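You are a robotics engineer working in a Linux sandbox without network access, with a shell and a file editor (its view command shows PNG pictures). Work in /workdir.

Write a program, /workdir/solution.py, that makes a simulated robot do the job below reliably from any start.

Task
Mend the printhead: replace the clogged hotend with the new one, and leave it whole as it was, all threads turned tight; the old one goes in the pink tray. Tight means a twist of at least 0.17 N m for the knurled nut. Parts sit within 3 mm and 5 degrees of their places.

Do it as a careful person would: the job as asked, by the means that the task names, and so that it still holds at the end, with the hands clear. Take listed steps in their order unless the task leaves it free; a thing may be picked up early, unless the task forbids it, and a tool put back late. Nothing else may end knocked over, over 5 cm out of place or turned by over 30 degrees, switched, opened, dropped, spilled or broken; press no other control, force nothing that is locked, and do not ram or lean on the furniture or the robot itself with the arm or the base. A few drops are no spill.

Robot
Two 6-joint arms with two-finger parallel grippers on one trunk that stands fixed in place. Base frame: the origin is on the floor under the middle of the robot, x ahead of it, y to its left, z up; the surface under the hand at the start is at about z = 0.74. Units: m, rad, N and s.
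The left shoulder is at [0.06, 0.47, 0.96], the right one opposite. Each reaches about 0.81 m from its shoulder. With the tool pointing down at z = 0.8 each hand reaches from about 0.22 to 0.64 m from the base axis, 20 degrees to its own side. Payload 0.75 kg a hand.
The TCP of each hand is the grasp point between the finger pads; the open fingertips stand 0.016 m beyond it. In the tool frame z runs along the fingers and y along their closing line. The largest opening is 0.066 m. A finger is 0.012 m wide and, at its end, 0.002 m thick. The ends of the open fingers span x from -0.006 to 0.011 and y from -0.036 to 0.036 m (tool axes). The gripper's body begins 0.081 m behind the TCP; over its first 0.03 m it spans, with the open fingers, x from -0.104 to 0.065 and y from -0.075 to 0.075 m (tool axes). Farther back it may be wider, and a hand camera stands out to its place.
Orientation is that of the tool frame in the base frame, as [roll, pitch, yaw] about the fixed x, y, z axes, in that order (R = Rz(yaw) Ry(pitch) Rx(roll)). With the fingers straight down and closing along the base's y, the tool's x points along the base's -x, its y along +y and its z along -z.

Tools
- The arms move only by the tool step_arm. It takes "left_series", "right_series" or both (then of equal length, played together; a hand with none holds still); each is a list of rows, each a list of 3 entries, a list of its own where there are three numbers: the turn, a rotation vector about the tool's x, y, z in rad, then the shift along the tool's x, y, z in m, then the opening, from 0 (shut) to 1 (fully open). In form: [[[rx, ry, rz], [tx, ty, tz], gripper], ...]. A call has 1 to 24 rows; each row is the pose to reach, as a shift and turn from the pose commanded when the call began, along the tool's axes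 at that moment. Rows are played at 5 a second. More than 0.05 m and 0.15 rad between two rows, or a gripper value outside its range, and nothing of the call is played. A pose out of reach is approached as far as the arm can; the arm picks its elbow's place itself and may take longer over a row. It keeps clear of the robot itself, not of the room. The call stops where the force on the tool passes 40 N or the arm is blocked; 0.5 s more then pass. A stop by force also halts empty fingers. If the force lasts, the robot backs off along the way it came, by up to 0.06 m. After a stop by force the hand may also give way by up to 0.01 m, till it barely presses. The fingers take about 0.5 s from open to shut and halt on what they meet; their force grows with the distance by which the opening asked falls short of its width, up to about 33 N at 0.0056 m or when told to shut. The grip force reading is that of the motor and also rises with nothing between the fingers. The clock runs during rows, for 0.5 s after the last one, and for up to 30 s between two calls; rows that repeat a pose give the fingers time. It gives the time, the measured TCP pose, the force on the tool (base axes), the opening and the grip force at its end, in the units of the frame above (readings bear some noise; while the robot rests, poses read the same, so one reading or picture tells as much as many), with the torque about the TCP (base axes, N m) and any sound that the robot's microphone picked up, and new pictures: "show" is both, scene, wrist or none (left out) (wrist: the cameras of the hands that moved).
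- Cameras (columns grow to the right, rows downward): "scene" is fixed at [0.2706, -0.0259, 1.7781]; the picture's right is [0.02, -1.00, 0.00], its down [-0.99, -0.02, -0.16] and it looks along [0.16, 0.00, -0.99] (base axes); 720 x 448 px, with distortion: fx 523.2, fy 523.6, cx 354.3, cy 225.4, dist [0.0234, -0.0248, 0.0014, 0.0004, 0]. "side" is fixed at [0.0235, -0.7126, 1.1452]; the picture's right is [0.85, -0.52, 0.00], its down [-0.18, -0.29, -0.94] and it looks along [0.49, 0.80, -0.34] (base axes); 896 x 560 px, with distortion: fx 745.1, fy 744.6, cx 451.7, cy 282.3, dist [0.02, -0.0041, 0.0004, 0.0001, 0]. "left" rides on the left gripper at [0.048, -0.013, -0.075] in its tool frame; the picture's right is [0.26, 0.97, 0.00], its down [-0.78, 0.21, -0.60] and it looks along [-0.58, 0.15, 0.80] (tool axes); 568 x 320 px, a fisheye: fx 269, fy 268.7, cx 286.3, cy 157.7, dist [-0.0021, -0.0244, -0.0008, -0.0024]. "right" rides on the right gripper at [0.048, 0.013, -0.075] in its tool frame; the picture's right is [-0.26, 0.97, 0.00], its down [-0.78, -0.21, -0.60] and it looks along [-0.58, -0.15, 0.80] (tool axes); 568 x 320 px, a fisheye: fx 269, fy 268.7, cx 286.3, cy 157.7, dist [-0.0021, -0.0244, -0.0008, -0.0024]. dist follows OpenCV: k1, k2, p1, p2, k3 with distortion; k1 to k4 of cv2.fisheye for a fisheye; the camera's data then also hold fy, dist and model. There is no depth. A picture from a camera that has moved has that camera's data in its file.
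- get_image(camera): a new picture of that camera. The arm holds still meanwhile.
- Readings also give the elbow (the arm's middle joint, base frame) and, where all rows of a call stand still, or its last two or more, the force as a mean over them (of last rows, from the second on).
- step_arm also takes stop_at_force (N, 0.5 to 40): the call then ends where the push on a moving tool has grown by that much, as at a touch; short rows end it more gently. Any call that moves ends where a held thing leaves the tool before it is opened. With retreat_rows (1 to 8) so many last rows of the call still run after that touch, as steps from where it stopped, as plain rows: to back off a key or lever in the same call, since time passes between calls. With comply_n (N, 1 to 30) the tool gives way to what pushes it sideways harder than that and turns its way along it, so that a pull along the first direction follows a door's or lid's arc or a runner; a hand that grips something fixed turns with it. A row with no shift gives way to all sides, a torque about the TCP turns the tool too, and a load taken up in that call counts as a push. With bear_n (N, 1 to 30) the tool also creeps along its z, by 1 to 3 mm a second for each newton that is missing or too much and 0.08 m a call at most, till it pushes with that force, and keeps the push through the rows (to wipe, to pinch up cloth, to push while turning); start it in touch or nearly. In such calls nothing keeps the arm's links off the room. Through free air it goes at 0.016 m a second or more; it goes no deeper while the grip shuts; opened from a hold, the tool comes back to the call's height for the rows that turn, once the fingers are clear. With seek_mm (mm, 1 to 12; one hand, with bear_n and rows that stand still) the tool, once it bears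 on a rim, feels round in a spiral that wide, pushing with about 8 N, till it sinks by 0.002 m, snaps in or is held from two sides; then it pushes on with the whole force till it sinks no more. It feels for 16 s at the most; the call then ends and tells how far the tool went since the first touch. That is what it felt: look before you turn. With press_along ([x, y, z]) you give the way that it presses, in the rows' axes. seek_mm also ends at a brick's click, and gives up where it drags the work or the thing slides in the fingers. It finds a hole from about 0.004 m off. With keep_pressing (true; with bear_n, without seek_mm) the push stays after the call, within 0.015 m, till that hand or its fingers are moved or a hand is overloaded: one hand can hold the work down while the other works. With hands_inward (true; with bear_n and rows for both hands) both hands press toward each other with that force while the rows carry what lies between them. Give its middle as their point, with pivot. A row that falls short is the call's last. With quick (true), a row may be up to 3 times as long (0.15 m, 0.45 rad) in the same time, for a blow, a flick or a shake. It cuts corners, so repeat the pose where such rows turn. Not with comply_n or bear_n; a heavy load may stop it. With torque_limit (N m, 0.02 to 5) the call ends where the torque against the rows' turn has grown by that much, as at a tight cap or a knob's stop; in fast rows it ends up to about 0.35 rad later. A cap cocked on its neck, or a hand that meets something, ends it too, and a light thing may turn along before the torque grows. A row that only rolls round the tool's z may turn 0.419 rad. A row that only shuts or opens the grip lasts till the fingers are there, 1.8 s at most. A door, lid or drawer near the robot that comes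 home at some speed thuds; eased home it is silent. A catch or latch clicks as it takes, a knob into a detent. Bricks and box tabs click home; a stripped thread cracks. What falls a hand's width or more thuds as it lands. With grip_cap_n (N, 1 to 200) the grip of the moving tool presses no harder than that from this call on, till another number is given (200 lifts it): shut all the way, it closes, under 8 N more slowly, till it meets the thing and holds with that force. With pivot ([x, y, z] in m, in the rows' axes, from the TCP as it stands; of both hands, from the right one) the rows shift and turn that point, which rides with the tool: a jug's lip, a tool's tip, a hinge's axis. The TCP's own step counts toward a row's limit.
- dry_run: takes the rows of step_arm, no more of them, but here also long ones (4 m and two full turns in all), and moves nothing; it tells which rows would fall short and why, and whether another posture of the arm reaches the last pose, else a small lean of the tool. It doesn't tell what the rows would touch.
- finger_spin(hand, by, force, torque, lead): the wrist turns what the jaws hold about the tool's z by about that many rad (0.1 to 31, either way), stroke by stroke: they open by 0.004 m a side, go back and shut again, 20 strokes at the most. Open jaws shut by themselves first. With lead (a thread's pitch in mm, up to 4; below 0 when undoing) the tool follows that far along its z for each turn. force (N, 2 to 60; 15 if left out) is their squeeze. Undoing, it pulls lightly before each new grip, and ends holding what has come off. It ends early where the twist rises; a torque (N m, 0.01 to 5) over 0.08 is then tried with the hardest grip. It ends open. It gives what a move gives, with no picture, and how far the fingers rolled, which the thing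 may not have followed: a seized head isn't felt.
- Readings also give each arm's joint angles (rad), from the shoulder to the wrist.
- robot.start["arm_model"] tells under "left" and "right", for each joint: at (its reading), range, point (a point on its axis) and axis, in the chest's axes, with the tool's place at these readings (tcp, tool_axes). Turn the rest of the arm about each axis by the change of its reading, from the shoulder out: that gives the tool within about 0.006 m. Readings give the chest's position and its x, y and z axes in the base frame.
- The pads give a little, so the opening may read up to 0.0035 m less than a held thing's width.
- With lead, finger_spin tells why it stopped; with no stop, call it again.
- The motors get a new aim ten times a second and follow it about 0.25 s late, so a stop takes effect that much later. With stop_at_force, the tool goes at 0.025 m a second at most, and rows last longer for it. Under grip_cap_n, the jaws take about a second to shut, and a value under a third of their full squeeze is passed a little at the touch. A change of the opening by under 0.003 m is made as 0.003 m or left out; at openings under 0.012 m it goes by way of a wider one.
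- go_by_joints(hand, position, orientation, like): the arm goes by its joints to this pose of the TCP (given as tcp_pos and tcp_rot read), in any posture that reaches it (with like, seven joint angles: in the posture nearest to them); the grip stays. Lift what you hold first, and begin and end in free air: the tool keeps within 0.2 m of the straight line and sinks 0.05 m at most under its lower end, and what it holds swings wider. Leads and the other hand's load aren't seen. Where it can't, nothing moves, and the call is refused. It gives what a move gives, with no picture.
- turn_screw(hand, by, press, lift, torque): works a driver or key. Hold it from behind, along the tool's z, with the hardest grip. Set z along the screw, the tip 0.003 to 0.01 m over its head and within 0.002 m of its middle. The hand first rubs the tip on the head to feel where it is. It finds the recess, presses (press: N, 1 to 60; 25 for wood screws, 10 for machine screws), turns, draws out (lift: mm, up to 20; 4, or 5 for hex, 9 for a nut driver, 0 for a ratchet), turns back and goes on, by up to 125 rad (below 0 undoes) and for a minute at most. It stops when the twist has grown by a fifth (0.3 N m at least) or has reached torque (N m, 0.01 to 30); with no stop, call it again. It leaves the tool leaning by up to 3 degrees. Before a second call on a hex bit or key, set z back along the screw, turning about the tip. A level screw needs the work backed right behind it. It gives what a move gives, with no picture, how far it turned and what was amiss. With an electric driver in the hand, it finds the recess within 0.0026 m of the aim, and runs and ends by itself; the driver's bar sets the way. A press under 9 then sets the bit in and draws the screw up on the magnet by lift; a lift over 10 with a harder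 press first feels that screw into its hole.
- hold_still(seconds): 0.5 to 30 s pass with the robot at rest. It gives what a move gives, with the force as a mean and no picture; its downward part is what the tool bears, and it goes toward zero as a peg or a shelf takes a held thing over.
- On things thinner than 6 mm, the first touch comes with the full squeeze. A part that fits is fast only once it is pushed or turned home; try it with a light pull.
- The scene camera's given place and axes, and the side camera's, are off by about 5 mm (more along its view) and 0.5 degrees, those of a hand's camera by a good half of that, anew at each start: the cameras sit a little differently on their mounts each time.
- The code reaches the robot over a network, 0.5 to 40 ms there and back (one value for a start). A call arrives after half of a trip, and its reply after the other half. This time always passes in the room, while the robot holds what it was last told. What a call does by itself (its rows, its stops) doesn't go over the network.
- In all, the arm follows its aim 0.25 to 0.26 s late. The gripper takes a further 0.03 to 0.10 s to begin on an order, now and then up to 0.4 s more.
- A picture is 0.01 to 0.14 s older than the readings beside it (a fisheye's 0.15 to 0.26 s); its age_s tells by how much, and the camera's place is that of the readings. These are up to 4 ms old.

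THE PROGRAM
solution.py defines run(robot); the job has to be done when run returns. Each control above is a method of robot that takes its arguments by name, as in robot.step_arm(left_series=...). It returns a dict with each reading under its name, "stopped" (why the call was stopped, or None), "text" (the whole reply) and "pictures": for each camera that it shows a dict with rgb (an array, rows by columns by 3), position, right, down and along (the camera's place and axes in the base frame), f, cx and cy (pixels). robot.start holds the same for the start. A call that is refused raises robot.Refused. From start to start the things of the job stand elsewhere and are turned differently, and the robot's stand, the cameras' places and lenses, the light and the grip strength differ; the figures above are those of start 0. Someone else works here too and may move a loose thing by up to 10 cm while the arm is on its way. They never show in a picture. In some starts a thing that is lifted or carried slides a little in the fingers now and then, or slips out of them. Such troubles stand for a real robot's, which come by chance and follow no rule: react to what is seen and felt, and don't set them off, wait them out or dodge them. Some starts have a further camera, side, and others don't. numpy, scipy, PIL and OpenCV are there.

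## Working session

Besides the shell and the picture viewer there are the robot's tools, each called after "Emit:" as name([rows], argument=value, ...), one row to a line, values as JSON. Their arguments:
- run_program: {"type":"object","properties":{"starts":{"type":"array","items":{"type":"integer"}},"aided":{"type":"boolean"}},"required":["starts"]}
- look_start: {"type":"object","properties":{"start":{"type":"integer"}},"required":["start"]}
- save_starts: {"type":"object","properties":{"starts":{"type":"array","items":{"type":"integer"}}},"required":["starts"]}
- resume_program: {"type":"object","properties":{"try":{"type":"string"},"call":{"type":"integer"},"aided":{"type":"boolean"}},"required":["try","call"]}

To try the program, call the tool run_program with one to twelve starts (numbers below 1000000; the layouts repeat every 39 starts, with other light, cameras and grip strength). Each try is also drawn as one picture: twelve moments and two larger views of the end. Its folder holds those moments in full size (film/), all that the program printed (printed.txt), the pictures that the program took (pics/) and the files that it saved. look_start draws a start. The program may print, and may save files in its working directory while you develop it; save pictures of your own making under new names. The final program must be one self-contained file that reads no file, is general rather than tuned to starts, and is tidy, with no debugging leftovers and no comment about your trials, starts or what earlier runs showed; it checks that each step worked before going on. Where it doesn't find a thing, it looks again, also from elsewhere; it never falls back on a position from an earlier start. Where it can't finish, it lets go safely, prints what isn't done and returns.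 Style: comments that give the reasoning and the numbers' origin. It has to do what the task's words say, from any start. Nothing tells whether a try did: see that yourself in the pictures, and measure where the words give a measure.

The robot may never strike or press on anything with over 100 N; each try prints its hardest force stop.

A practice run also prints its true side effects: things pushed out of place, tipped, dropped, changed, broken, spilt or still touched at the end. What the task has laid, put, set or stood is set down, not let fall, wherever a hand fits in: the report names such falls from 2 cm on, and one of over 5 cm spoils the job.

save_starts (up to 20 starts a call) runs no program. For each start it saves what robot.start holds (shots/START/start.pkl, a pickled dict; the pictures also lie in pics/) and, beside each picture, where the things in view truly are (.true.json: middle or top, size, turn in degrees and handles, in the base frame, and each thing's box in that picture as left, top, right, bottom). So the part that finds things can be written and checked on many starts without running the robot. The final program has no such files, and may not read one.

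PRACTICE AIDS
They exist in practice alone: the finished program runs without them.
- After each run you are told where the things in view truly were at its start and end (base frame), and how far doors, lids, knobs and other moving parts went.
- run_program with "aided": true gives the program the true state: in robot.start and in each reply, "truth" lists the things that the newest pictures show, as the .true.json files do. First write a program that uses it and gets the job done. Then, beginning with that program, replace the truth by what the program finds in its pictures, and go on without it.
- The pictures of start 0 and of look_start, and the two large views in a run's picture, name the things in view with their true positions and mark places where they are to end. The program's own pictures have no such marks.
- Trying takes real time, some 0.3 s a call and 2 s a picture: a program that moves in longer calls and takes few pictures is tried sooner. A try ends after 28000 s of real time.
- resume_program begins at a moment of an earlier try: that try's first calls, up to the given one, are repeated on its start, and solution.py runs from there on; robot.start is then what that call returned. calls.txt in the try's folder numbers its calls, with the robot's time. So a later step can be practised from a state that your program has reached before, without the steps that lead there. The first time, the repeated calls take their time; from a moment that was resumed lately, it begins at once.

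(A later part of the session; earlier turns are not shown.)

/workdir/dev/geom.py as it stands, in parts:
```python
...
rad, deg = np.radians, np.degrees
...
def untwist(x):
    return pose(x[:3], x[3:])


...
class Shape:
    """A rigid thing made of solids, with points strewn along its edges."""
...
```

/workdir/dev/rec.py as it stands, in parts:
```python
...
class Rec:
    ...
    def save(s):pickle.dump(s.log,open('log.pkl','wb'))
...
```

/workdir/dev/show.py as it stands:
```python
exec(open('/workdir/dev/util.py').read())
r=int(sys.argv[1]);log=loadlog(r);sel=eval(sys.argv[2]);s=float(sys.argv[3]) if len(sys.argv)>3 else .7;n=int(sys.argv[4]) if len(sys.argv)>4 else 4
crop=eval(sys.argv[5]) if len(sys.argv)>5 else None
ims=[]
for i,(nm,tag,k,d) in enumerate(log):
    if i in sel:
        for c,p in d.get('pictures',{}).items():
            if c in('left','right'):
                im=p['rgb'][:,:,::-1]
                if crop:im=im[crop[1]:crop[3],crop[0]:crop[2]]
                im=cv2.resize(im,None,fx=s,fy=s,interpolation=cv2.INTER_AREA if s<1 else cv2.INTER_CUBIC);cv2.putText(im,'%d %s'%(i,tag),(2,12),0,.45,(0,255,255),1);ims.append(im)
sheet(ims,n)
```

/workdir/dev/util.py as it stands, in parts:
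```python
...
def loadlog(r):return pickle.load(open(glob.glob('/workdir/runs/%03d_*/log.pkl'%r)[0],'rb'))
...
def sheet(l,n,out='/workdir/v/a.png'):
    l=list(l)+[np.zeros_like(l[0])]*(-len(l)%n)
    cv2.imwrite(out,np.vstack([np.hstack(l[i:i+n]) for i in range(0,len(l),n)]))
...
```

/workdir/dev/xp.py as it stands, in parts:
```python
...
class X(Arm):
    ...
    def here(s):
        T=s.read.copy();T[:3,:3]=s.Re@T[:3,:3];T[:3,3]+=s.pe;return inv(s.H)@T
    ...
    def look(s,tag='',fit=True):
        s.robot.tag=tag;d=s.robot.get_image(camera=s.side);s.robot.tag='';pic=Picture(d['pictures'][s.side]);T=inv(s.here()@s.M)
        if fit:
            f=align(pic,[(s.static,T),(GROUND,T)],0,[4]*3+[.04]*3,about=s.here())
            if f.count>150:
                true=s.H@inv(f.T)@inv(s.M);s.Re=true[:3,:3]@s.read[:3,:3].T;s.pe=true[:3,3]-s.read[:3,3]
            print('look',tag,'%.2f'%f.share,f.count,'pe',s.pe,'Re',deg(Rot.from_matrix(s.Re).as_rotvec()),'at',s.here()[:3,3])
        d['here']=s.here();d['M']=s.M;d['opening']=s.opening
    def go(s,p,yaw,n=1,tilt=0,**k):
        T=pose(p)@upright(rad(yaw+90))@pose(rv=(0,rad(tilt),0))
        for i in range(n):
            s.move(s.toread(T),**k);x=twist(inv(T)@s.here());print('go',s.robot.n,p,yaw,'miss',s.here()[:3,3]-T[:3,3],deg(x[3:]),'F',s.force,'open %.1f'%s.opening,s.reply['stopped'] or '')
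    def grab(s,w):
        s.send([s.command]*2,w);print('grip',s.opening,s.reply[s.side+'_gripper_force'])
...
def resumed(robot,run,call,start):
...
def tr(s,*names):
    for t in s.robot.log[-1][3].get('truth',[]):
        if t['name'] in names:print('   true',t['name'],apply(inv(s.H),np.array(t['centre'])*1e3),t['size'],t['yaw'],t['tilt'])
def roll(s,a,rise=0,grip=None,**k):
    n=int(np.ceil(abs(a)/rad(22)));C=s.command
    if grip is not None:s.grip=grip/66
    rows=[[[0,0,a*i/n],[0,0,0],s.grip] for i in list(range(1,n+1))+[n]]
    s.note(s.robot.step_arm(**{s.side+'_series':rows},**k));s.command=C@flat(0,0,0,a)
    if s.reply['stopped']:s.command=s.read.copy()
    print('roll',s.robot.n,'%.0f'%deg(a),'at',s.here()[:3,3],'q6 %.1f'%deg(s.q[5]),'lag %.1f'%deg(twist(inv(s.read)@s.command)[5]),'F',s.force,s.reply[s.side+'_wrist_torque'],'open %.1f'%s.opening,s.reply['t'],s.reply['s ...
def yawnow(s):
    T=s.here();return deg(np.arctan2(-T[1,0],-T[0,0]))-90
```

Emit:
resume_program(try="013_start8", call=204, aided=true)

```text
start 8: the program ran to its end; ended at 235 s after 18 calls; force stops 0; side effects: head nut0 is still touched; picture: runs/014_start8/film.png
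truly, at the start (base frame, m): printhead middle [0.423, 0.156, 0.781], turned -89.0 degrees; new hotend middle [0.329, 0.262, 0.757], turned -101.0 degrees; fan duct middle [0.375, 0.155, 0.801], turned -89.0 degrees; head cover middle [0.418, 0.156, 0.802], turned -89.0 degrees; clogged hotend middle [0.4, 0.156, 0.785], turned -89.0 degrees; pink tray top [0.343, -0.116, 0.753], turned -89.0 degrees; scrap tray middle [0.343, -0.116, 0.759], turned -89.0 degrees; print head kit board middle [0.418, 0.156, 0.748], turned -89.0 degrees; print head leaflet middle [0.731, 0.223, 0.873], turned -86.0 degrees
truly, at the end (base frame, m): printhead middle [0.41, 0.167, 0.781], turned -81.0 degrees; new hotend middle [0.329, 0.262, 0.757], turned -101.0 degrees; clamp bar middle [0.405, 0.166, 0.798], turned -81.0 degrees; fan duct middle [0.305, 0.15, 0.757], turned -88.0 degrees; knurled nut middle [0.399, 0.2, 0.857], turned -132.0 degrees; knurled nut middle [0.41, 0.133, 0.81], turned -81.0 degrees; head cover middle [0.488, 0.327, 0.773], turned -89.0 degrees; clogged hotend middle [0.387, 0.163, 0.785], turned -81.0 degrees; pink tray top [0.343, -0.116, 0.753], turned -89.0 degrees; print head kit board middle [0.417, 0.156, 0.748], turned -89.0 degrees; scrap tray middle [0.343, -0.116, 0.759], turned -89.0 degrees; print head leaflet middle [0.731, 0.223, 0.873], turned -86.0 degrees
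resume keys ['stopped', 'text', 't', 'chest position', 'chest axes', 'truth', 'pictures', 'arm_model']
go 205 [-34, 0, 77.0] 160 miss [ 0.4 -0.7  0.3] [-0.3 -0.1 -0.1] F [ 9.8 -7.4 -5.2] open 36.3 
look nut 0.52 258 pe [ 16.9 -12.2  -0.3] Re [-1.9  0.1 -4.8] at [-31.5  -0.3  78.4]
go 207 [-34, 0, 77.0] 160 miss [-0.   0.2 -0.4] [0.2 0.  0.1] F [10.5 -8.4 -3.6] open 36.3 
   true knurled nut [-44.3 -18.2  67. ] [0.025, 0.025, 0.015] -81.0 0
   true knurled nut [22.9 -8.4 61. ] [0.025, 0.025, 0.015] -81.0 0
grip 23.3 32.5
roll 209 -310 at [-34.1  -0.4  77.1] q6 155.1 lag -0.4 F [ 6.3 -5.4 -0.7] [0.03, -0.11, -0.05] open 23.3 228.8 
look spun 0.59 280 pe [ 16.9 -11.8   0.4] Re [-2.   0.  -4.7] at [-34.5  -0.4  77.8]
   true knurled nut [-44.3 -18.2  67. ] [0.025, 0.025, 0.015] -132.0 0
   true knurled nut [22.9 -8.4 61. ] [0.025, 0.025, 0.015] -81.0 0
go 211 [-34.5  -0.4  79.8] -250.4279401716057 miss [-0.4  1.1  0.5] [0.2 0.1 0.1] F [ 1.1 -1.1 -5. ] open 23.3 
look pulled 0.57 272 pe [ 16.4 -12.    0.4] Re [-2.3  0.1 -4.5] at [-34.7   0.2  80.3]
   true knurled nut [-45.3 -17.2  70. ] [0.025, 0.025, 0.015] -132.0 0
   true knurled nut [22.9 -8.4 61. ] [0.025, 0.025, 0.015] -81.0 0
go 213 [-34.5  -0.4  82.8] -250.3363081613833 miss [-0.1  0.6  0.4] [-0.1  0.2 -0.1] F [ 1.1 -0.2 -8. ] open 23.3 
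look pulled 0.55 274 pe [ 16.9 -11.8   0.3] Re [-2.1  0.1 -4.7] at [-34.8   0.8  83.1]
   true knurled nut [-45.3 -17.2  72. ] [0.025, 0.025, 0.015] -132.0 1
   true knurled nut [22.9 -8.4 61. ] [0.025, 0.025, 0.015] -81.0 0
go 215 [-34.5  -0.4  87.8] -250.38962549547054 miss [-0.5  0.7  0. ] [-0. -0. -0.] F [ 1.1  0.  -7.2] open 23.3 
look held nut 0.53 276 pe [ 16.8 -11.5   0.1] Re [-2.2  0.  -4.7] at [-35.3   0.3  87.7]
go 217 [-34.5  -0.4  92.8] -250.35265403111583 miss [-0.   0.6 -0.1] [ 0.   0.1 -0. ] F [-0.2  0.3 -7.5] open 23.3 
look held nut 0.52 275 pe [ 16.6 -11.4   0.1] Re [-2.3 -0.  -4.6] at [-34.6  -0.   92.7]
go 219 [-34.5  -0.4 102.8] -250.32823558795047 miss [-0.1  0.5  0.9] [ 0.1  0.2 -0. ] F [ 0.4 -0.7 -8. ] open 23.3 
look held nut 0.57 295 pe [ 16.7 -11.3  -0.1] Re [-2.4  0.1 -4.7] at [-34.7   0.2 103.5]
go 221 [-34.5  -0.4 117.8] -250.36375878702452 miss [-0.2  0.6  0.3] [-0.   0.2 -0.1] F [ 1.3 -0.2 -7. ] open 23.3 
look held nut 0.60 301 pe [ 16.9 -10.9   0.2] Re [-2.6  0.2 -4.7] at [-35.1   0.4 118.5]
```

```bash
cd /workdir; cat > dev/e9.py <<'E'
def run(robot):
    robot,L,R=resumed(robot,14,222,8);L.static=Shape(BASE)
    L.M=untwist([-1.05,1.87,0,0,rad(-.38),0])@L.M
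    try:
        L.go([-105,20,115],90);L.look('held nut',False);L.go([-105,20,18],90,1,step=15,free=False);L.look('held nut',False);L.grab(40);L.go([-105,20,60],90);L.look('parked nut',False);L.go([-105,20,110],90)
        for p,yaw in (([-34,0,95],90),([-34,0,90],0),([-34,0,90],-90)):
            L.go(p,yaw,2,grip=66);L.look('one nut')
        y=160
        L.go([34,0,100],y,2);L.look('nut')
        for i in range(8):
            z=73+i*.7
            L.go([34,0,z],y,1,grip=36,step=10);L.look('nut');L.go([34,0,z],y,1);tr(L,'knurled nut')
            L.grab(0)
            roll(L,rad(-310))
            if i<7:L.grab(36);roll(L,rad(310))
        p=L.here()[:3,3]
        for z in (2,5,15,40):L.go(p+[0,0,z],yawnow(L),1,free=False,step=10);L.look('held nut')
        L.go([105,20,115],90);L.go([105,20,18],90,1,step=15,free=False);L.look('held nut',False);L.grab(40);L.go([105,20,110],90)
        for p,yaw in (([0,0,90],90),([0,0,85],0),([0,0,85],-90),([0,0,85],-170)):
            L.go(p,yaw,2,grip=66);L.look('no nuts')
        L.go([0,0,85],90,2,grip=36);L.look('no nuts');L.go([0,0,61],90,2,step=10);L.look('no nuts');L.go([0,0,61],90,1);L.grab(0);L.look('held bar')
        for z in (63,66,72,80,100):L.go([0,0,z],90,1,free=False,step=5);L.look('held bar')
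        L.go([0,118,100],90);L.go([0,118,17],90,1,step=15,free=False);L.look('held bar',False);L.grab(40);L.go([0,118,60],90);L.look('parked bar',False);L.go([0,118,100],90)
        for p,yaw in (([0,-10,85],90),([0,-10,85],0),([0,-10,85],-90),([0,-10,85],-170),([0,0,70],0)):
            L.go(p,yaw,2,grip=66);L.look('no bar')
    finally: robot.save()
E
dev/mk e9
```

```text
(no output)
```

Emit:
resume_program(try="014_start8", call=222, aided=true)

```text
start 8: the program ran to its end; ended at 423 s after 142 calls; force stops 0; side effects: head base is still touched; picture: runs/015_start8/film.png
truly, at the start (base frame, m): printhead middle [0.423, 0.156, 0.781], turned -89.0 degrees; new hotend middle [0.329, 0.262, 0.757], turned -101.0 degrees; fan duct middle [0.375, 0.155, 0.801], turned -89.0 degrees; head cover middle [0.418, 0.156, 0.802], turned -89.0 degrees; clogged hotend middle [0.4, 0.156, 0.785], turned -89.0 degrees; pink tray top [0.343, -0.116, 0.753], turned -89.0 degrees; scrap tray middle [0.343, -0.116, 0.759], turned -89.0 degrees; print head kit board middle [0.418, 0.156, 0.748], turned -89.0 degrees; print head leaflet middle [0.731, 0.223, 0.873], turned -86.0 degrees
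truly, at the end (base frame, m): printhead middle [0.4, 0.162, 0.781], turned -79.0 degrees; new hotend middle [0.329, 0.262, 0.757], turned -101.0 degrees; clamp bar middle [0.515, 0.167, 0.753], turned -84.0 degrees; fan duct middle [0.302, 0.149, 0.757], turned -82.0 degrees; knurled nut middle [0.418, 0.272, 0.756], turned -152.0 degrees; knurled nut middle [0.423, 0.065, 0.756], turned -8.0 degrees; head cover middle [0.488, 0.327, 0.773], turned -89.0 degrees; clogged hotend middle [0.378, 0.158, 0.785], turned -79.0 degrees; pink tray top [0.343, -0.116, 0.753], turned -89.0 degrees; print head kit board middle [0.417, 0.155, 0.748], turned -89.0 degrees; scrap tray middle [0.343, -0.116, 0.759], turned -89.0 degrees; print head leaflet middle [0.731, 0.223, 0.873], turned -86.0 degrees
e [ 19.7 -13.4   1. ] Re [-1.2  1.3 -0.9] at [ 0.3  0.7 63.2]
go 334 [0, 0, 66] 90 miss [-0.4  0.6 -0.5] [-0.  -0.1  0.1] F [10.4 -8.9 -4.4] open 16.8 
look held bar 0.41 295 pe [ 19.7 -13.3   1.3] Re [-1.4  1.2 -1. ] at [-0.6  0.6 65.8]
go 336 [0, 0, 72] 90 miss [-0.7  0.4 -1.3] [-0.1  0.  -0.2] F [ 2.1  0.  -7.8] open 16.8 
look held bar 0.40 292 pe [ 18.7 -13.3   0.9] Re [-1.7  0.6 -1. ] at [-0.7 -0.6 70.3]
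go 338 [0, 0, 80] 90 miss [-0.3 -0.3 -1. ] [ 0.1 -0.1  0. ] F [ 0.4 -0.1 -7.1] open 16.8 
look held bar 0.43 309 pe [ 17.8 -13.6   0.7] Re [-1.8  0.2 -1.1] at [ 0.  -1.2 78.8]
go 340 [0, 0, 100] 90 miss [-0.4 -0.7 -0.8] [ 0.3 -0.   0.3] F [ 0.9 -1.6 -6.8] open 16.8 
look held bar 0.54 410 pe [ 19.  -13.    0.1] Re [-2.1  0.8 -1.2] at [-0.9  0.5 98.6]
go 342 [0, 118, 100] 90 miss [-2.4  0.6 -1.6] [-0.2 -0.2 -0.1] F [-14.6   9.5   0.4] open 16.8 
go 343 [0, 118, 17] 90 miss [ 1.7 -0.9  1.3] [-0.2 -0.1 -0.3] F [ 2.9 -0.6  5.4] open 16.8 
grip 39.800000000000004 0.1
go 346 [0, 118, 60] 90 miss [ 1.3 -1.7 -2.5] [-0.3 -0.2  0.3] F [ 7.  -5.6 -6.3] open 39.8 
go 348 [0, 118, 100] 90 miss [ 1.7 -0.7 -1.5] [-0.   0.1  0.3] F [ 5.  -3.5 -6.1] open 39.8 
go 349 [0, -10, 85] 90 miss [1.2 0.6 3.3] [ 0.4 -0.1 -0.2] F [10.  -9.4 -3.9] open 65.8 
go 350 [0, -10, 85] 90 miss [ 0.3 -0.3  0.8] [0.2 0.1 0.3] F [ 0.  -1.6  3.8] open 65.8 
look no bar 0.54 391 pe [ 18.7 -12.4   0.8] Re [-2.3  0.6 -1.2] at [ -0.4 -10.6  86.5]
go 352 [0, -10, 85] 0 miss [-0.4 -0.9 -0.1] [-0.1 -0.1 -0.3] F [-5.   4.6  1.8] open 65.8 
go 353 [0, -10, 85] 0 miss [-0.2 -0.8 -0.1] [ 0.  -0.1  0.1] F [-6.5  5.9  2.6] open 65.8 
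look no bar 0.66 458 pe [ 18.3 -12.1  -0. ] Re [-1.7  0.4 -1.3] at [ -0.4 -11.2  84.1]
go 355 [0, -10, 85] -90 miss [ 0.7 -0.6  0.2] [-0.   0.1  0.1] F [-5.8  5.6  0.3] open 65.8 
go 356 [0, -10, 85] -90 miss [-0.8 -0.7 -1.4] [ 0.  -0.   0.3] F [-3.6  3.9  1.6] open 65.8 
look no bar 0.57 398 pe [ 18.4 -13.6   0.5] Re [-1.7  0.3 -1.5] at [  0.6 -10.7  84.1]
go 358 [0, -10, 85] -170 miss [0.7 0.9 2.8] [-0.2  0.1  0.1] F [-0.3 -0.3 -5.4] open 65.8 
go 359 [0, -10, 85] -170 miss [0.2 1.3 1.5] [-0.3  0.3 -0.2] F [ 1.7 -1.7  4.4] open 65.8 
look no bar 0.50 264 pe [ 18.2 -12.8   0.9] Re [-2.   0.3 -1.1] at [-0.6 -8.9 86.9]
go 362 [0, 0, 70] 0 miss [ 2.5 -1.2  2.3] [-0.4 -0.6  9.2] F [-6.6  8.   4.8] open 66.0 
go 363 [0, 0, 70] 0 miss [ 2.4 -1.2  2.3] [-0.3 -0.5  9.1] F [-0.7  2.9  8.2] open 66.0 
look no bar 0.50 293 pe [21.  -9.3 -1.3] Re [-1.6 -0.4 -6.2] at [-1.   1.7 70.1]
```

```bash
cd /workdir; grep -v 'true kn' runs/015_start8/printed.txt | cut -c1-150 | grep -n 'look\|heard' | sed -n '1,32p'; python3 - <<'E'
exec(open('/workdir/dev/util.py').read())
log=loadlog(15)
print([(i,l[1]) for i,l in enumerate(log) if l[0]=='get_image' and i>205])
E
```

```text
9:look one nut 0.68 312 pe [ 17.6 -11.8   0.5] Re [-2.2  0.5 -4.4] at [-32.9  -0.1  94.3]
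12:look one nut 0.57 354 pe [ 16.8 -13.    0.4] Re [-1.3  0.4 -4.7] at [-33.4  -1.2  89.5]
15:look one nut 0.64 624 pe [ 18.1 -12.3   0.6] Re [-1.6  0.7 -4.6] at [-35.2   1.4  89.9]
18:look nut 0.27 182 pe [16.8 -8.6  0.1] Re [-3.2 -2.1 -4.4] at [ 30.8  -0.7 100.1]
20:look nut 0.24 137 pe [16.8 -8.6  0.1] Re [-3.2 -2.1 -4.4] at [33.4  1.1 73.7]
27:look nut 0.22 124 pe [16.8 -8.6  0.1] Re [-3.2 -2.1 -4.4] at [32.5  1.2 71.6]
34:look nut 0.23 131 pe [16.8 -8.6  0.1] Re [-3.2 -2.1 -4.4] at [33.9  1.4 75.4]
41:look nut 0.23 129 pe [16.8 -8.6  0.1] Re [-3.2 -2.1 -4.4] at [33.1  0.6 75.3]
48:look nut 0.24 137 pe [16.8 -8.6  0.1] Re [-3.2 -2.1 -4.4] at [34.3  0.1 73.9]
55:look nut 0.21 118 pe [16.8 -8.6  0.1] Re [-3.2 -2.1 -4.4] at [33.2 -0.4 76. ]
62:look nut 0.24 138 pe [16.8 -8.6  0.1] Re [-3.2 -2.1 -4.4] at [33.3 -0.  75.7]
69:look nut 0.25 143 pe [16.8 -8.6  0.1] Re [-3.2 -2.1 -4.4] at [33.9  0.4 79.3]
74:look held nut 0.35 322 pe [ 13.  -13.9   1.3] Re [-2.3 -1.  -2.4] at [35.6 -1.1 79.6]
76:look held nut 0.38 391 pe [ 14.7 -14.5   0.9] Re [-1.6  0.2 -1.5] at [35.7  0.4 80. ]
78:look held nut 0.39 371 pe [ 15.6 -14.    0.7] Re [-2.   0.4 -1.3] at [30.1  2.8 89.5]
80:look held nut 0.53 533 pe [ 16.1 -13.7   0.5] Re [-1.9  0.7 -1.2] at [ 28.6   2.7 113.2]
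87:look no nuts 0.56 430 pe [ 18.1 -13.7   0.7] Re [-1.9  0.3 -1.2] at [-0.2  2.  89.9]
90:look no nuts 0.67 411 pe [ 17.7 -13.3   0.2] Re [-1.7  0.2 -1.4] at [ 0.1  0.2 86.7]
93:look no nuts 0.55 399 pe [ 18.9 -13.6   1.2] Re [-1.6  0.8 -1.3] at [-0.   0.8 85.3]
96:look no nuts 0.43 251 pe [ 18.4 -13.4   0.9] Re [-2.   0.4 -1. ] at [-0.6  0.2 85. ]
99:look no nuts 0.39 301 pe [ 17.7 -12.6   0.2] Re [-2.9 -0.1 -1. ] at [-0.3 -1.3 84. ]
102:look no nuts 0.32 235 pe [ 19.1 -12.8  -0.1] Re [-3.   0.8 -1.1] at [ 0.   1.9 60.8]
105:look held bar 0.38 277 pe [ 18.6 -13.5   0.9] Re [-1.7  0.7 -1.1] at [ 0.1  0.1 62.8]
107:look held bar 0.38 281 pe [ 19.7 -13.4   1. ] Re [-1.2  1.3 -0.9] at [ 0.3  0.7 63.2]
109:look held bar 0.41 295 pe [ 19.7 -13.3   1.3] Re [-1.4  1.2 -1. ] at [-0.6  0.6 65.8]
111:look held bar 0.40 292 pe [ 18.7 -13.3   0.9] Re [-1.7  0.6 -1. ] at [-0.7 -0.6 70.3]
113:look held bar 0.43 309 pe [ 17.8 -13.6   0.7] Re [-1.8  0.2 -1.1] at [ 0.  -1.2 78.8]
115:look held bar 0.54 410 pe [ 19.  -13.    0.1] Re [-2.1  0.8 -1.2] at [-0.9  0.5 98.6]
123:look no bar 0.54 391 pe [ 18.7 -12.4   0.8] Re [-2.3  0.6 -1.2] at [ -0.4 -10.6  86.5]
126:look no bar 0.66 458 pe [ 18.3 -12.1  -0. ] Re [-1.7  0.4 -1.3] at [ -0.4 -11.2  84.1]
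129:look no bar 0.57 398 pe [ 18.4 -13.6   0.5] Re [-1.7  0.3 -1.5] at [  0.6 -10.7  84.1]
132:look no bar 0.50 264 pe [ 18.2 -12.8   0.9] Re [-2.   0.3 -1.1] at [-0.6 -8.9 86.9]
[(206, 'nut'), (210, 'spun'), (212, 'pulled'), (214, 'pulled'), (216, 'held nut'), (218, 'held nut'), (220, 'held nut'), (222, 'held nut'), (224, 'held nut'), (226, 'held nut'), (229, 'parked nut'), (233, 'one nut'), (236, 'one nut'), (239, 'one nut'), (242, 'nut'), (244, 'nut'), (251, 'nut'), (258, 'nut'), (265, 'nut'), (272, 'nut'), (279, 'nut'), (286, 'nut'), (293, 'nut'), (298, 'held nut'), (300, 'held nut'), (302, 'held nut'), (304, 'held nut'), (307, 'held nut'), (312, 'no nuts'), (315, 'no nuts'), (318, 'no nuts'), (321, 'no nuts'), (325, 'no nuts'), (328, 'no nuts'), (331, 'held bar'), (333, 'held bar'), (335, 'held bar'), (337, 'held bar'), (339, 'held bar'), (341, 'held bar'), (344, 'held bar'), (347, 'parked bar'), (351, 'no bar'), (354, 'no bar'), (357, 'no bar'), (360, 'no bar'), (364, 'no bar')]
```

```bash
cd /workdir; python3 dev/show.py 15 "[210,222,233,239,312,318,328,333,341,351,354,357]" 1 2
```

```text
(no output)
```

View /workdir/v/a.png

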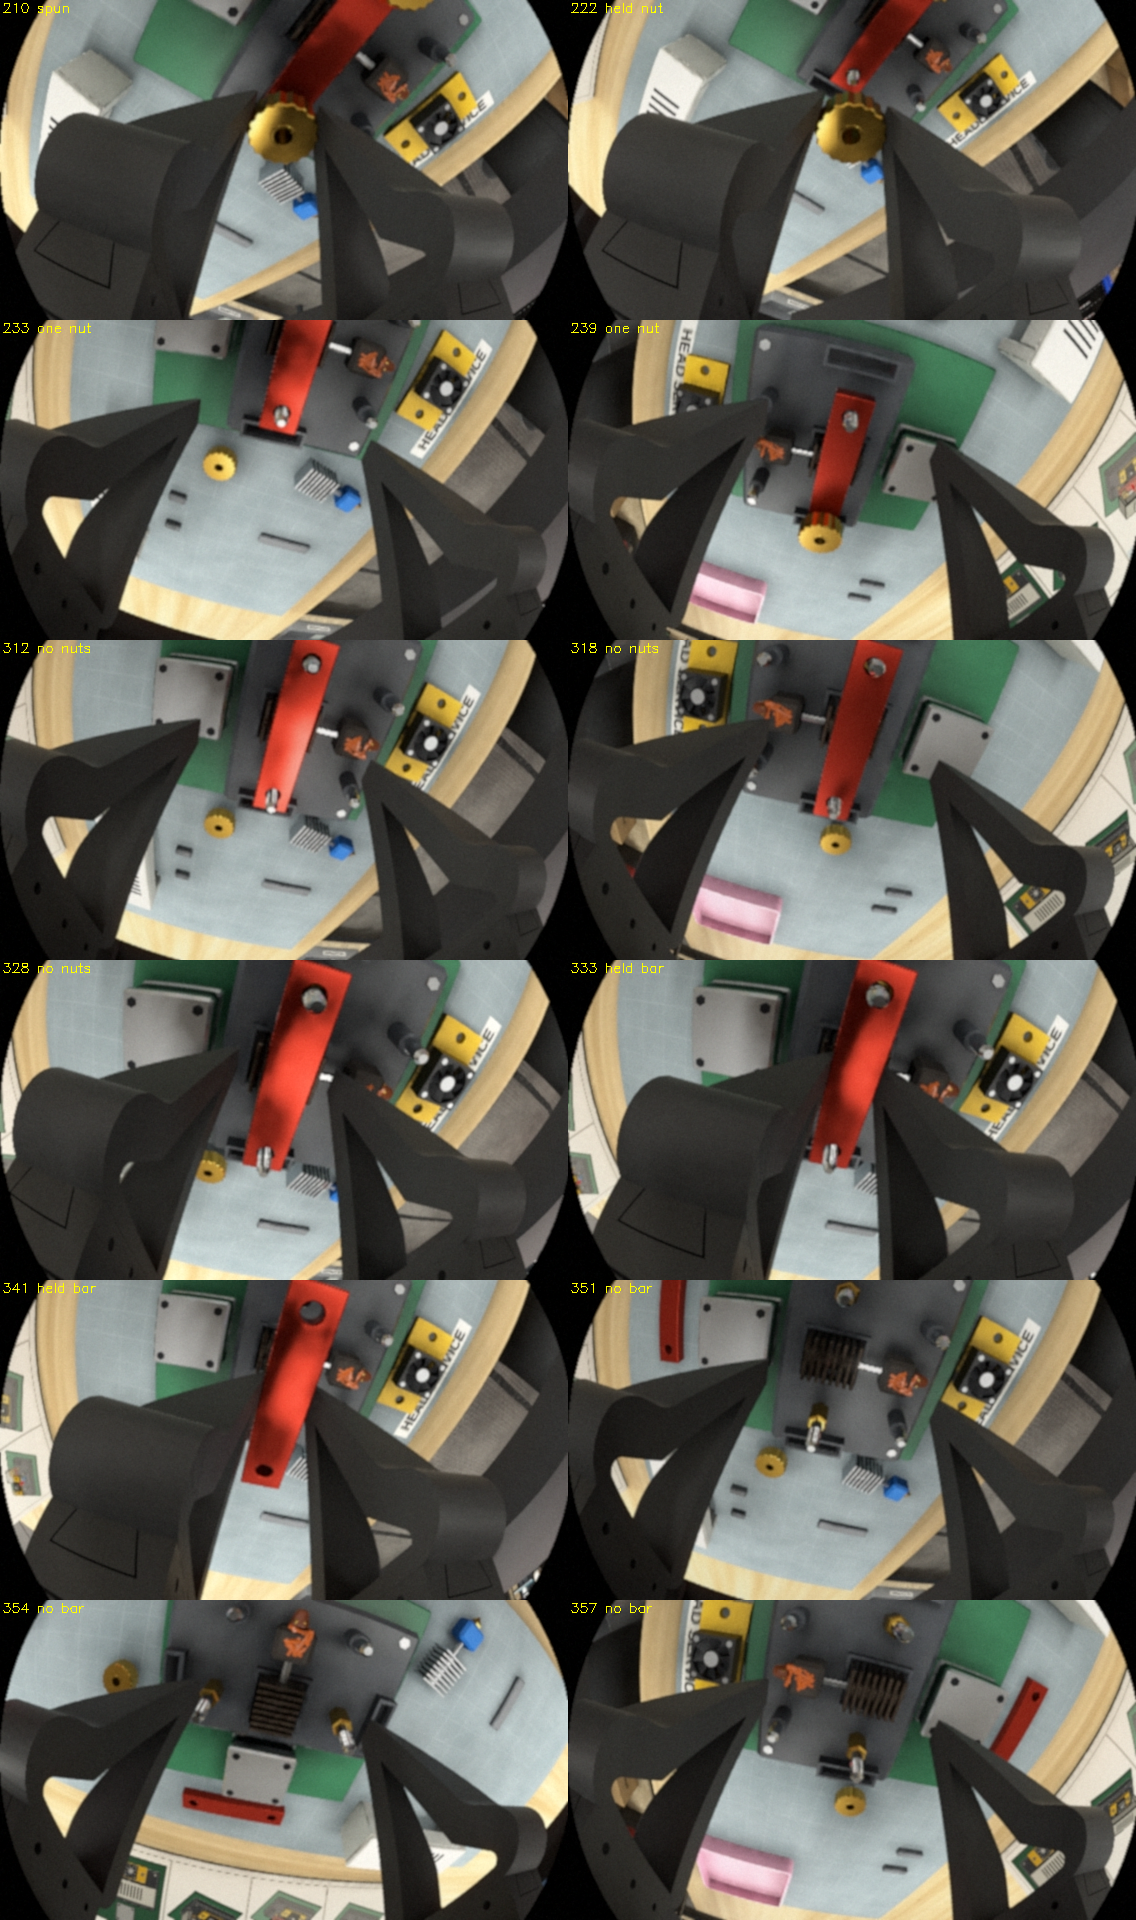

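```bash
cd /workdir; cat > dev/e9.py <<'E'
def run(robot):
    robot,L,R=resumed(robot,15,360,8);L.static=Shape(BASE)
    L.M=untwist([-1.05,1.87,0,0,rad(-.38),0])@L.M
    try:
        L.go([0,-3,95],0,2,grip=30);L.look('no bar');L.go([0,-3,70],0,2,step=10);L.look('no bar')
        L.go([0,-3,50],0,2,step=10);L.look('no bar');L.grab(0);L.look('held old');tr(L,'clogged hotend')
        for z in (52,55,60,70,100):L.go([0,-3,z],0,1,free=False,step=5);L.look('held old');tr(L,'clogged hotend')
        L.go([130,-70,100],0);L.look('held old',False);L.go([130,-70,21],0,1,step=15,free=False);L.look('held old',False);L.grab(40);L.go([130,-70,60],0,grip=66);L.look('parked old',False);L.go([130,-70,110],0)
        for p,yaw in (([0,-10,90],90),([0,-10,90],0),([0,-25,90],-45),([0,-10,90],-90),([0,-10,90],-170)):
            L.go(p,yaw,2,grip=66);L.look('empty')
        for p,yaw,t in (([-20,-10,90],-90,30),([0,-40,90],0,30),([30,-10,95],90,25)):
            L.go(p,yaw,2,grip=66,tilt=t);L.look('empty')
        L.go([0,-10,120],90);L.look('empty')
        # back to the board's frame
        L.Re=Rot.from_rotvec(rad([-1.7,.4,3.3])).as_matrix();L.pe=np.array([-.5,-1.5,.5])
        L.go([-107,-87,120],90)
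        for yaw in (90,20,-50,-120,-170):
            L.go([-107,-92,55],yaw,2);L.look('new',False)
        L.go([-107,-92,130],-90)
        for p,yaw,t in (([-170,0,60],0,35),([-170,70,90],-90,0),([-260,70,60],-90,30),([-240,0,70],-45,30),([-185,-5,60],0,0),([-215,-60,60],0,0)):
            L.go([p[0],p[1],120],yaw,1,tilt=t);L.go(p,yaw,2,tilt=t);L.look('cover',False);L.go([p[0],p[1],120],yaw,1,tilt=t)
    finally: robot.save()
E
dev/mk e9
```

```text
(no output)
```

Emit:
resume_program(try="015_start8", call=360, aided=true)

```text
start 8: the program ran to its end; ended at 538 s after 103 calls; force stops 0; side effects: none; picture: runs/016_start8/film.png
truly, at the start (base frame, m): printhead middle [0.423, 0.156, 0.781], turned -89.0 degrees; new hotend middle [0.329, 0.262, 0.757], turned -101.0 degrees; fan duct middle [0.375, 0.155, 0.801], turned -89.0 degrees; head cover middle [0.418, 0.156, 0.802], turned -89.0 degrees; clogged hotend middle [0.4, 0.156, 0.785], turned -89.0 degrees; pink tray top [0.343, -0.116, 0.753], turned -89.0 degrees; scrap tray middle [0.343, -0.116, 0.759], turned -89.0 degrees; print head kit board middle [0.418, 0.156, 0.748], turned -89.0 degrees; print head leaflet middle [0.731, 0.223, 0.873], turned -86.0 degrees
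truly, at the end (base frame, m): printhead middle [0.404, 0.167, 0.781], turned -84.0 degrees; new hotend middle [0.329, 0.262, 0.757], turned -101.0 degrees; clamp bar middle [0.515, 0.167, 0.753], turned -84.0 degrees; fan duct middle [0.305, 0.15, 0.757], turned -88.0 degrees; knurled nut middle [0.418, 0.272, 0.756], turned -152.0 degrees; knurled nut middle [0.423, 0.065, 0.756], turned -8.0 degrees; head cover middle [0.488, 0.327, 0.773], turned -89.0 degrees; clogged hotend middle [0.313, 0.033, 0.757], turned -84.0 degrees; pink tray top [0.343, -0.116, 0.753], turned -89.0 degrees; scrap tray middle [0.343, -0.116, 0.759], turned -89.0 degrees; print head kit board middle [0.417, 0.155, 0.748], turned -89.0 degrees; print head leaflet middle [0.731, 0.223, 0.873], turned -86.0 degrees
70 miss [-0.5  0.1 -0.3] [ 0.1 -0.1 -0.2] F [-0.3 -0.6  2.8] open 65.8 
go 431 [-107, -92, 55] -170 miss [-0.3  0.4  0.5] [-0.  0.  0.] F [ 3.3 -3.3 -5.2] open 65.8 
go 433 [-107, -92, 130] -90 miss [0.6 0.3 0.5] [-0.2  0.   0.1] F [ 0.1 -0.3 -7.5] open 65.8 
go 434 [-170, 0, 120] 0 miss [ 1.9  0.5 -0.1] [-0.1  0.   0.1] F [-11.9   4.2   1.4] open 65.8 
go 435 [-170, 0, 60] 0 miss [1.5 0.5 0.6] [ 0.  -0.4 -0.1] F [1.7 0.1 4.5] open 65.8 
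go 436 [-170, 0, 60] 0 miss [-0.1 -0.7 -1.4] [ 0.1  0.1 -0.1] F [-5.2  1.3  1.7] open 65.8 
go 438 [-170, 0, 120] 0 miss [-0.   0.4 -3.5] [-0.2  0.7  0. ] F [ 0.5 -0.1 -6.4] open 65.8 
go 439 [-170, 70, 120] -90 miss [ 1.4 -0.   0.6] [ 0.2 -0.1 -0.1] F [13.1 -4.6 -2.8] open 65.8 
go 440 [-170, 70, 90] -90 miss [0.5 0.7 1. ] [-0.1 -0.2 -0.1] F [ 1.8 -0.7  4.3] open 65.8 
go 441 [-170, 70, 90] -90 miss [ 0.1 -0.4 -0.4] [ 0.  -0.2 -0.1] F [ 2.7 -0.6  3.8] open 65.8 
go 443 [-170, 70, 120] -90 miss [-0.4 -2.1 -1.7] [ 0.1 -0.2  0.4] F [ 2.  -0.2 -7.4] open 65.8 
go 444 [-260, 70, 120] -90 miss [1.2 0.9 0.5] [-0.2 -0.5 -0.2] F [ 0.4 -0.8  2.4] open 65.8 
go 445 [-260, 70, 60] -90 miss [1.1 1.2 0.9] [ 0.  -0.2  0. ] F [2.  0.  3.1] open 65.8 
go 446 [-260, 70, 60] -90 miss [ 0.3  0.2 -1.1] [-0.2 -0.1 -0.2] F [11.2 -4.  -5.6] open 65.8 
go 448 [-260, 70, 120] -90 miss [ 1.1 -0.2 -1. ] [-0.1 -0.1  0. ] F [ 2.6 -0.6 -6.4] open 65.8 
go 449 [-240, 0, 120] -45 miss [-0.2 -0.7  0.7] [-0.3  0.1 -0.2] F [10.  -3.  -4.4] open 65.8 
go 450 [-240, 0, 70] -45 miss [ 0.2 -0.3  0.1] [ 0.2 -0.   0.3] F [ 2.2 -0.2  3.8] open 65.8 
go 451 [-240, 0, 70] -45 miss [ 0.1 -0.5 -0.3] [ 0.1 -0.1  0.4] F [-1.7 -0.5  3.4] open 65.8 
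go 453 [-240, 0, 120] -45 miss [ 0.3 -0.8 -0.3] [ 0.5  0.3 -0.1] F [ 0.  -0.4 -7.3] open 65.8 
go 454 [-185, -5, 120] 0 miss [-1.  -0.5  0.8] [-0.1 -0.3  0.3] F [10.5 -3.8 -2.6] open 65.8 
go 455 [-185, -5, 60] 0 miss [-0.1 -0.7 -0.1] [ 0.1 -0.1 -0.1] F [1.6 0.3 3.7] open 65.8 
go 456 [-185, -5, 60] 0 miss [-0.2 -1.4 -0.7] [ 0.   0.2 -0.1] F [-8.   3.3  1.8] open 65.8 
go 458 [-185, -5, 120] 0 miss [ 0.8 -1.   0.6] [ 0.2  0.3 -0.1] F [ 4.3 -1.8 -3.9] open 65.8 
go 459 [-215, -60, 120] 0 miss [-0.4  0.6  1.3] [ 0.  -0.2 -0.2] F [10.2 -4.1 -2.8] open 65.8 
go 460 [-215, -60, 60] 0 miss [-0.7 -0.2  0.3] [-0.2 -0.   0.1] F [1.9 0.  4. ] open 65.8 
go 461 [-215, -60, 60] 0 miss [-0.2 -1.2 -0.9] [-0.2  0.2  0.1] F [-5.   3.   2.2] open 65.8 
go 463 [-215, -60, 120] 0 miss [-0.6 -0.5 -0.1] [0.2 0.1 0.1] F [ 1.4 -0.6 -7.1] open 65.8
```

```bash
cd /workdir; cut -c1-150 runs/016_start8/printed.txt | head -34; python3 - <<'E'
exec(open('/workdir/dev/util.py').read())
log=loadlog(16)
print([(i,l[1]) for i,l in enumerate(log) if l[0]=='get_image' and i>360])
E
python3 dev/show.py 16 "[371,381,397,406,409,412,420,426,437,447]" 1 2
```

```text
resume keys ['stopped', 'text', 't', 'chest position', 'chest axes', 'taken', 'truth', 'pictures', 'arm_model']
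go 362 [0, -3, 95] 0 miss [-0.6  1.5 -0.5] [-0.  -0.1  0.1] F [-5.7  4.3  0.2] open 29.8 
go 363 [0, -3, 95] 0 miss [-1.5 -1.4 -0.5] [-0.   0.3 -0.1] F [10.4 -8.9 -3.9] open 29.8 
look no bar 0.52 358 pe [ 18.7 -12.8  -0.5] Re [-2.2  0.2 -1.6] at [-1.5 -3.9 93.1]
go 365 [0, -3, 70] 0 miss [-0.5  0.1 -1. ] [-0.2  0.1 -0. ] F [-1.   0.6  3.9] open 29.8 
go 366 [0, -3, 70] 0 miss [ 0.   0.1 -1. ] [-0.  -0.   0.3] F [10.1 -9.2 -4.7] open 29.8 
look no bar 0.48 299 pe [ 17.2 -12.8   0.3] Re [-2.   0.2 -1.6] at [ 0.1 -4.4 69.8]
go 368 [0, -3, 50] 0 miss [0.2 0.  1.3] [ 0.2 -0.3  0.1] F [ 1.1 -1.2  4.4] open 29.8 
go 369 [0, -3, 50] 0 miss [ 0.2  0.  -0.3] [ 0. -0.  0.] F [-8.4  7.8  1.4] open 29.8 
look no bar 0.40 228 pe [ 17.4 -12.4  -0.8] Re [-1.9 -0.4 -2. ] at [-0.2 -2.8 48.6]
grip 20.8 33.0
look held old 0.34 214 pe [ 18.2 -12.9  -1.6] Re [-0.9 -0.2 -1.7] at [-0.  -1.6 47.8]
   true clogged hotend [ -9.6 -36.8  36. ] [0.022, 0.062, 0.016] -84.0 0
go 373 [0, -3, 52] 0 miss [-0.   1.  -0.2] [-0.2 -0.2 -0.1] F [ 9.5 -8.7 -5.1] open 20.8 
look held old 0.41 256 pe [ 18.4 -13.5  -1.3] Re [-0.7  0.  -1.4] at [ 0.5 -1.9 52.1]
   true clogged hotend [ -8.7 -37.9  40. ] [0.022, 0.062, 0.016] -84.0 1
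go 375 [0, -3, 55] 0 miss [0.3 0.1 0.3] [ 0.1 -0.  -0.2] F [10.2 -9.8 -4.5] open 20.8 
look held old 0.34 212 pe [ 18.3 -13.4  -1. ] Re [-1.  -0.2 -1.5] at [ 0.2 -2.9 55.6]
   true clogged hotend [ -8.7 -38.9  43. ] [0.022, 0.062, 0.016] -84.0 1
go 377 [0, -3, 60] 0 miss [-0.1 -0.1 -0.3] [ 0.2  0.  -0.1] F [ 1.2 -1.5 -7. ] open 20.8 
look held old 0.37 230 pe [ 17.7 -13.1  -0.8] Re [-1.1  0.1 -1.6] at [-0.4 -3.8 59.9]
   true clogged hotend [ -9.7 -38.8  48. ] [0.022, 0.062, 0.016] -84.0 1
go 379 [0, -3, 70] 0 miss [ 0.6  0.4 -0.4] [0.3 0.2 0. ] F [ 3.3 -1.  -7.6] open 20.8 
look held old 0.35 217 pe [ 17.8 -13.1   0.4] Re [-1.8  0.4 -1.5] at [ 0.6 -2.5 70.8]
   true clogged hotend [ -8.7 -37.9  57. ] [0.022, 0.062, 0.016] -84.0 1
go 381 [0, -3, 100] 0 miss [-0.2 -0.  -0.7] [ 0.2  0.2 -0.2] F [ 0.7 -1.1 -7.1] open 20.8 
look held old 0.37 255 pe [ 19.8 -12.3   0.9] Re [-2.1  0.9 -1.2] at [-0.9 -1.  99.8]
   true clogged hotend [ -9.7 -37.8  86. ] [0.022, 0.062, 0.016] -84.0 0
go 383 [130, -70, 100] 0 miss [ 0.2 -1.4 -1.2] [-0.1 -0.3  0.3] F [-8.2 12.2  0.6] open 20.8 
go 385 [130, -70, 21] 0 miss [-0.8  1.7  0.6] [-0.3 -0.1 -0.1] F [-0.1 -1.   7.1] open 20.8 
grip 39.800000000000004 0.0
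go 388 [130, -70, 60] 0 miss [-0.3  1.4 -0.6] [-0.4  0.  -0.2] F [ 1.6 -2.  -5.8] open 65.8 
go 390 [130, -70, 110] 0 miss [-0.8  0.6 -1.2] [-0.5  0.1 -0.2] F [ 0.  -1.  -6.2] open 65.8 
go 391 [0, -10, 90] 90 miss [0.3 1.5 3.5] [0.2 0.4 0.1] F [10.  -8.6 -3.6] open 65.8 
[(364, 'no bar'), (367, 'no bar'), (370, 'no bar'), (372, 'held old'), (374, 'held old'), (376, 'held old'), (378, 'held old'), (380, 'held old'), (382, 'held old'), (384, 'held old'), (386, 'held old'), (389, 'parked old'), (393, 'empty'), (396, 'empty'), (399, 'empty'), (402, 'empty'), (405, 'empty'), (408, 'empty'), (411, 'empty'), (414, 'empty'), (416, 'empty'), (420, 'new'), (423, 'new'), (426, 'new'), (429, 'new'), (432, 'new'), (437, 'cover'), (442, 'cover'), (447, 'cover'), (452, 'cover'), (457, 'cover'), (462, 'cover')]
```

```bash
cd /workdir; python3 dev/show.py 16 "[370,382,396,408,411,414,420,426,437,447]" 1 2
```

```text
(no output)
```

View /workdir/v/a.png

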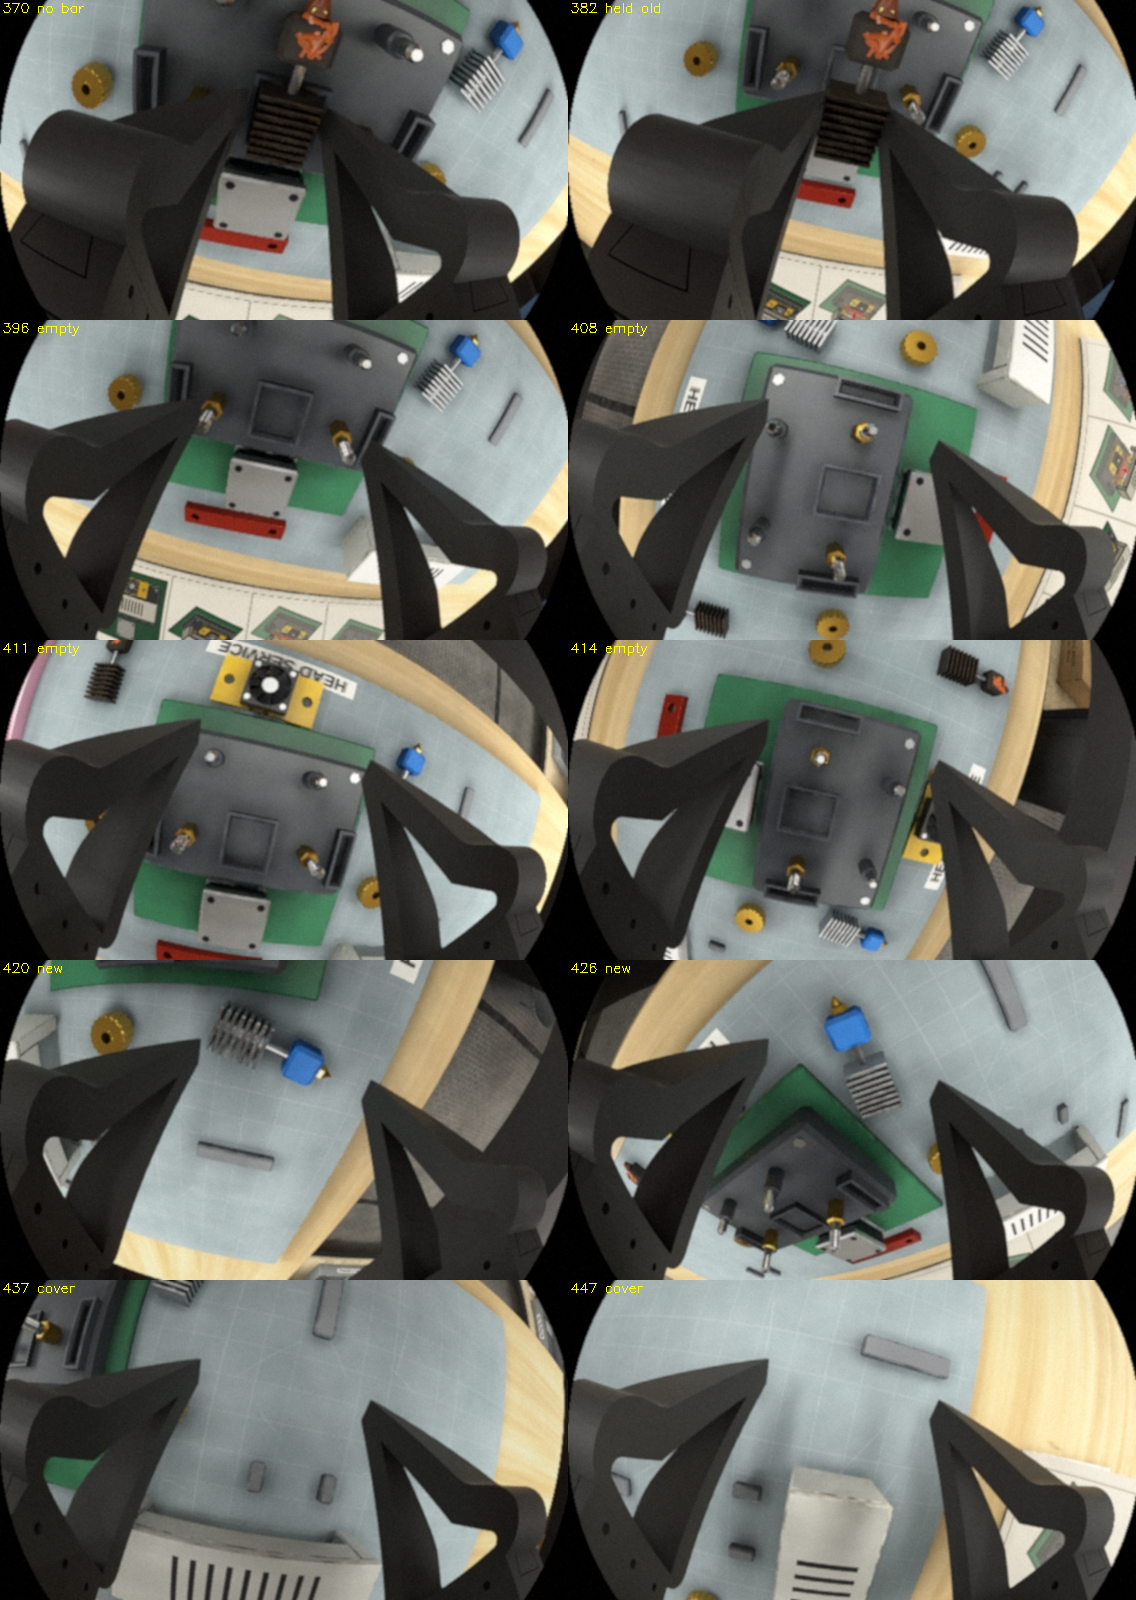

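```bash
cd /workdir; python3 - <<'E'
exec(open('/workdir/dev/util.py').read())
log=loadlog(16)
def c(i,b,s=3):
    im=log[i][3]['pictures']['left']['rgb'][b[1]:b[1]+b[3],b[0]:b[0]+b[2],::-1]
    im=(255*(im/255.)**.7).astype(np.uint8)
    return cv2.resize(im,None,fx=s,fy=s,interpolation=cv2.INTER_CUBIC)
sheet([c(396,(230,10,190,150)),c(426,(130,170,190,150)),c(420,(180,20,190,150)),c(426,(210,20,190,150)),c(370,(290,10,190,150)),c(85,(0,0,190,150))],2)
E
```

```text
(no output)
```

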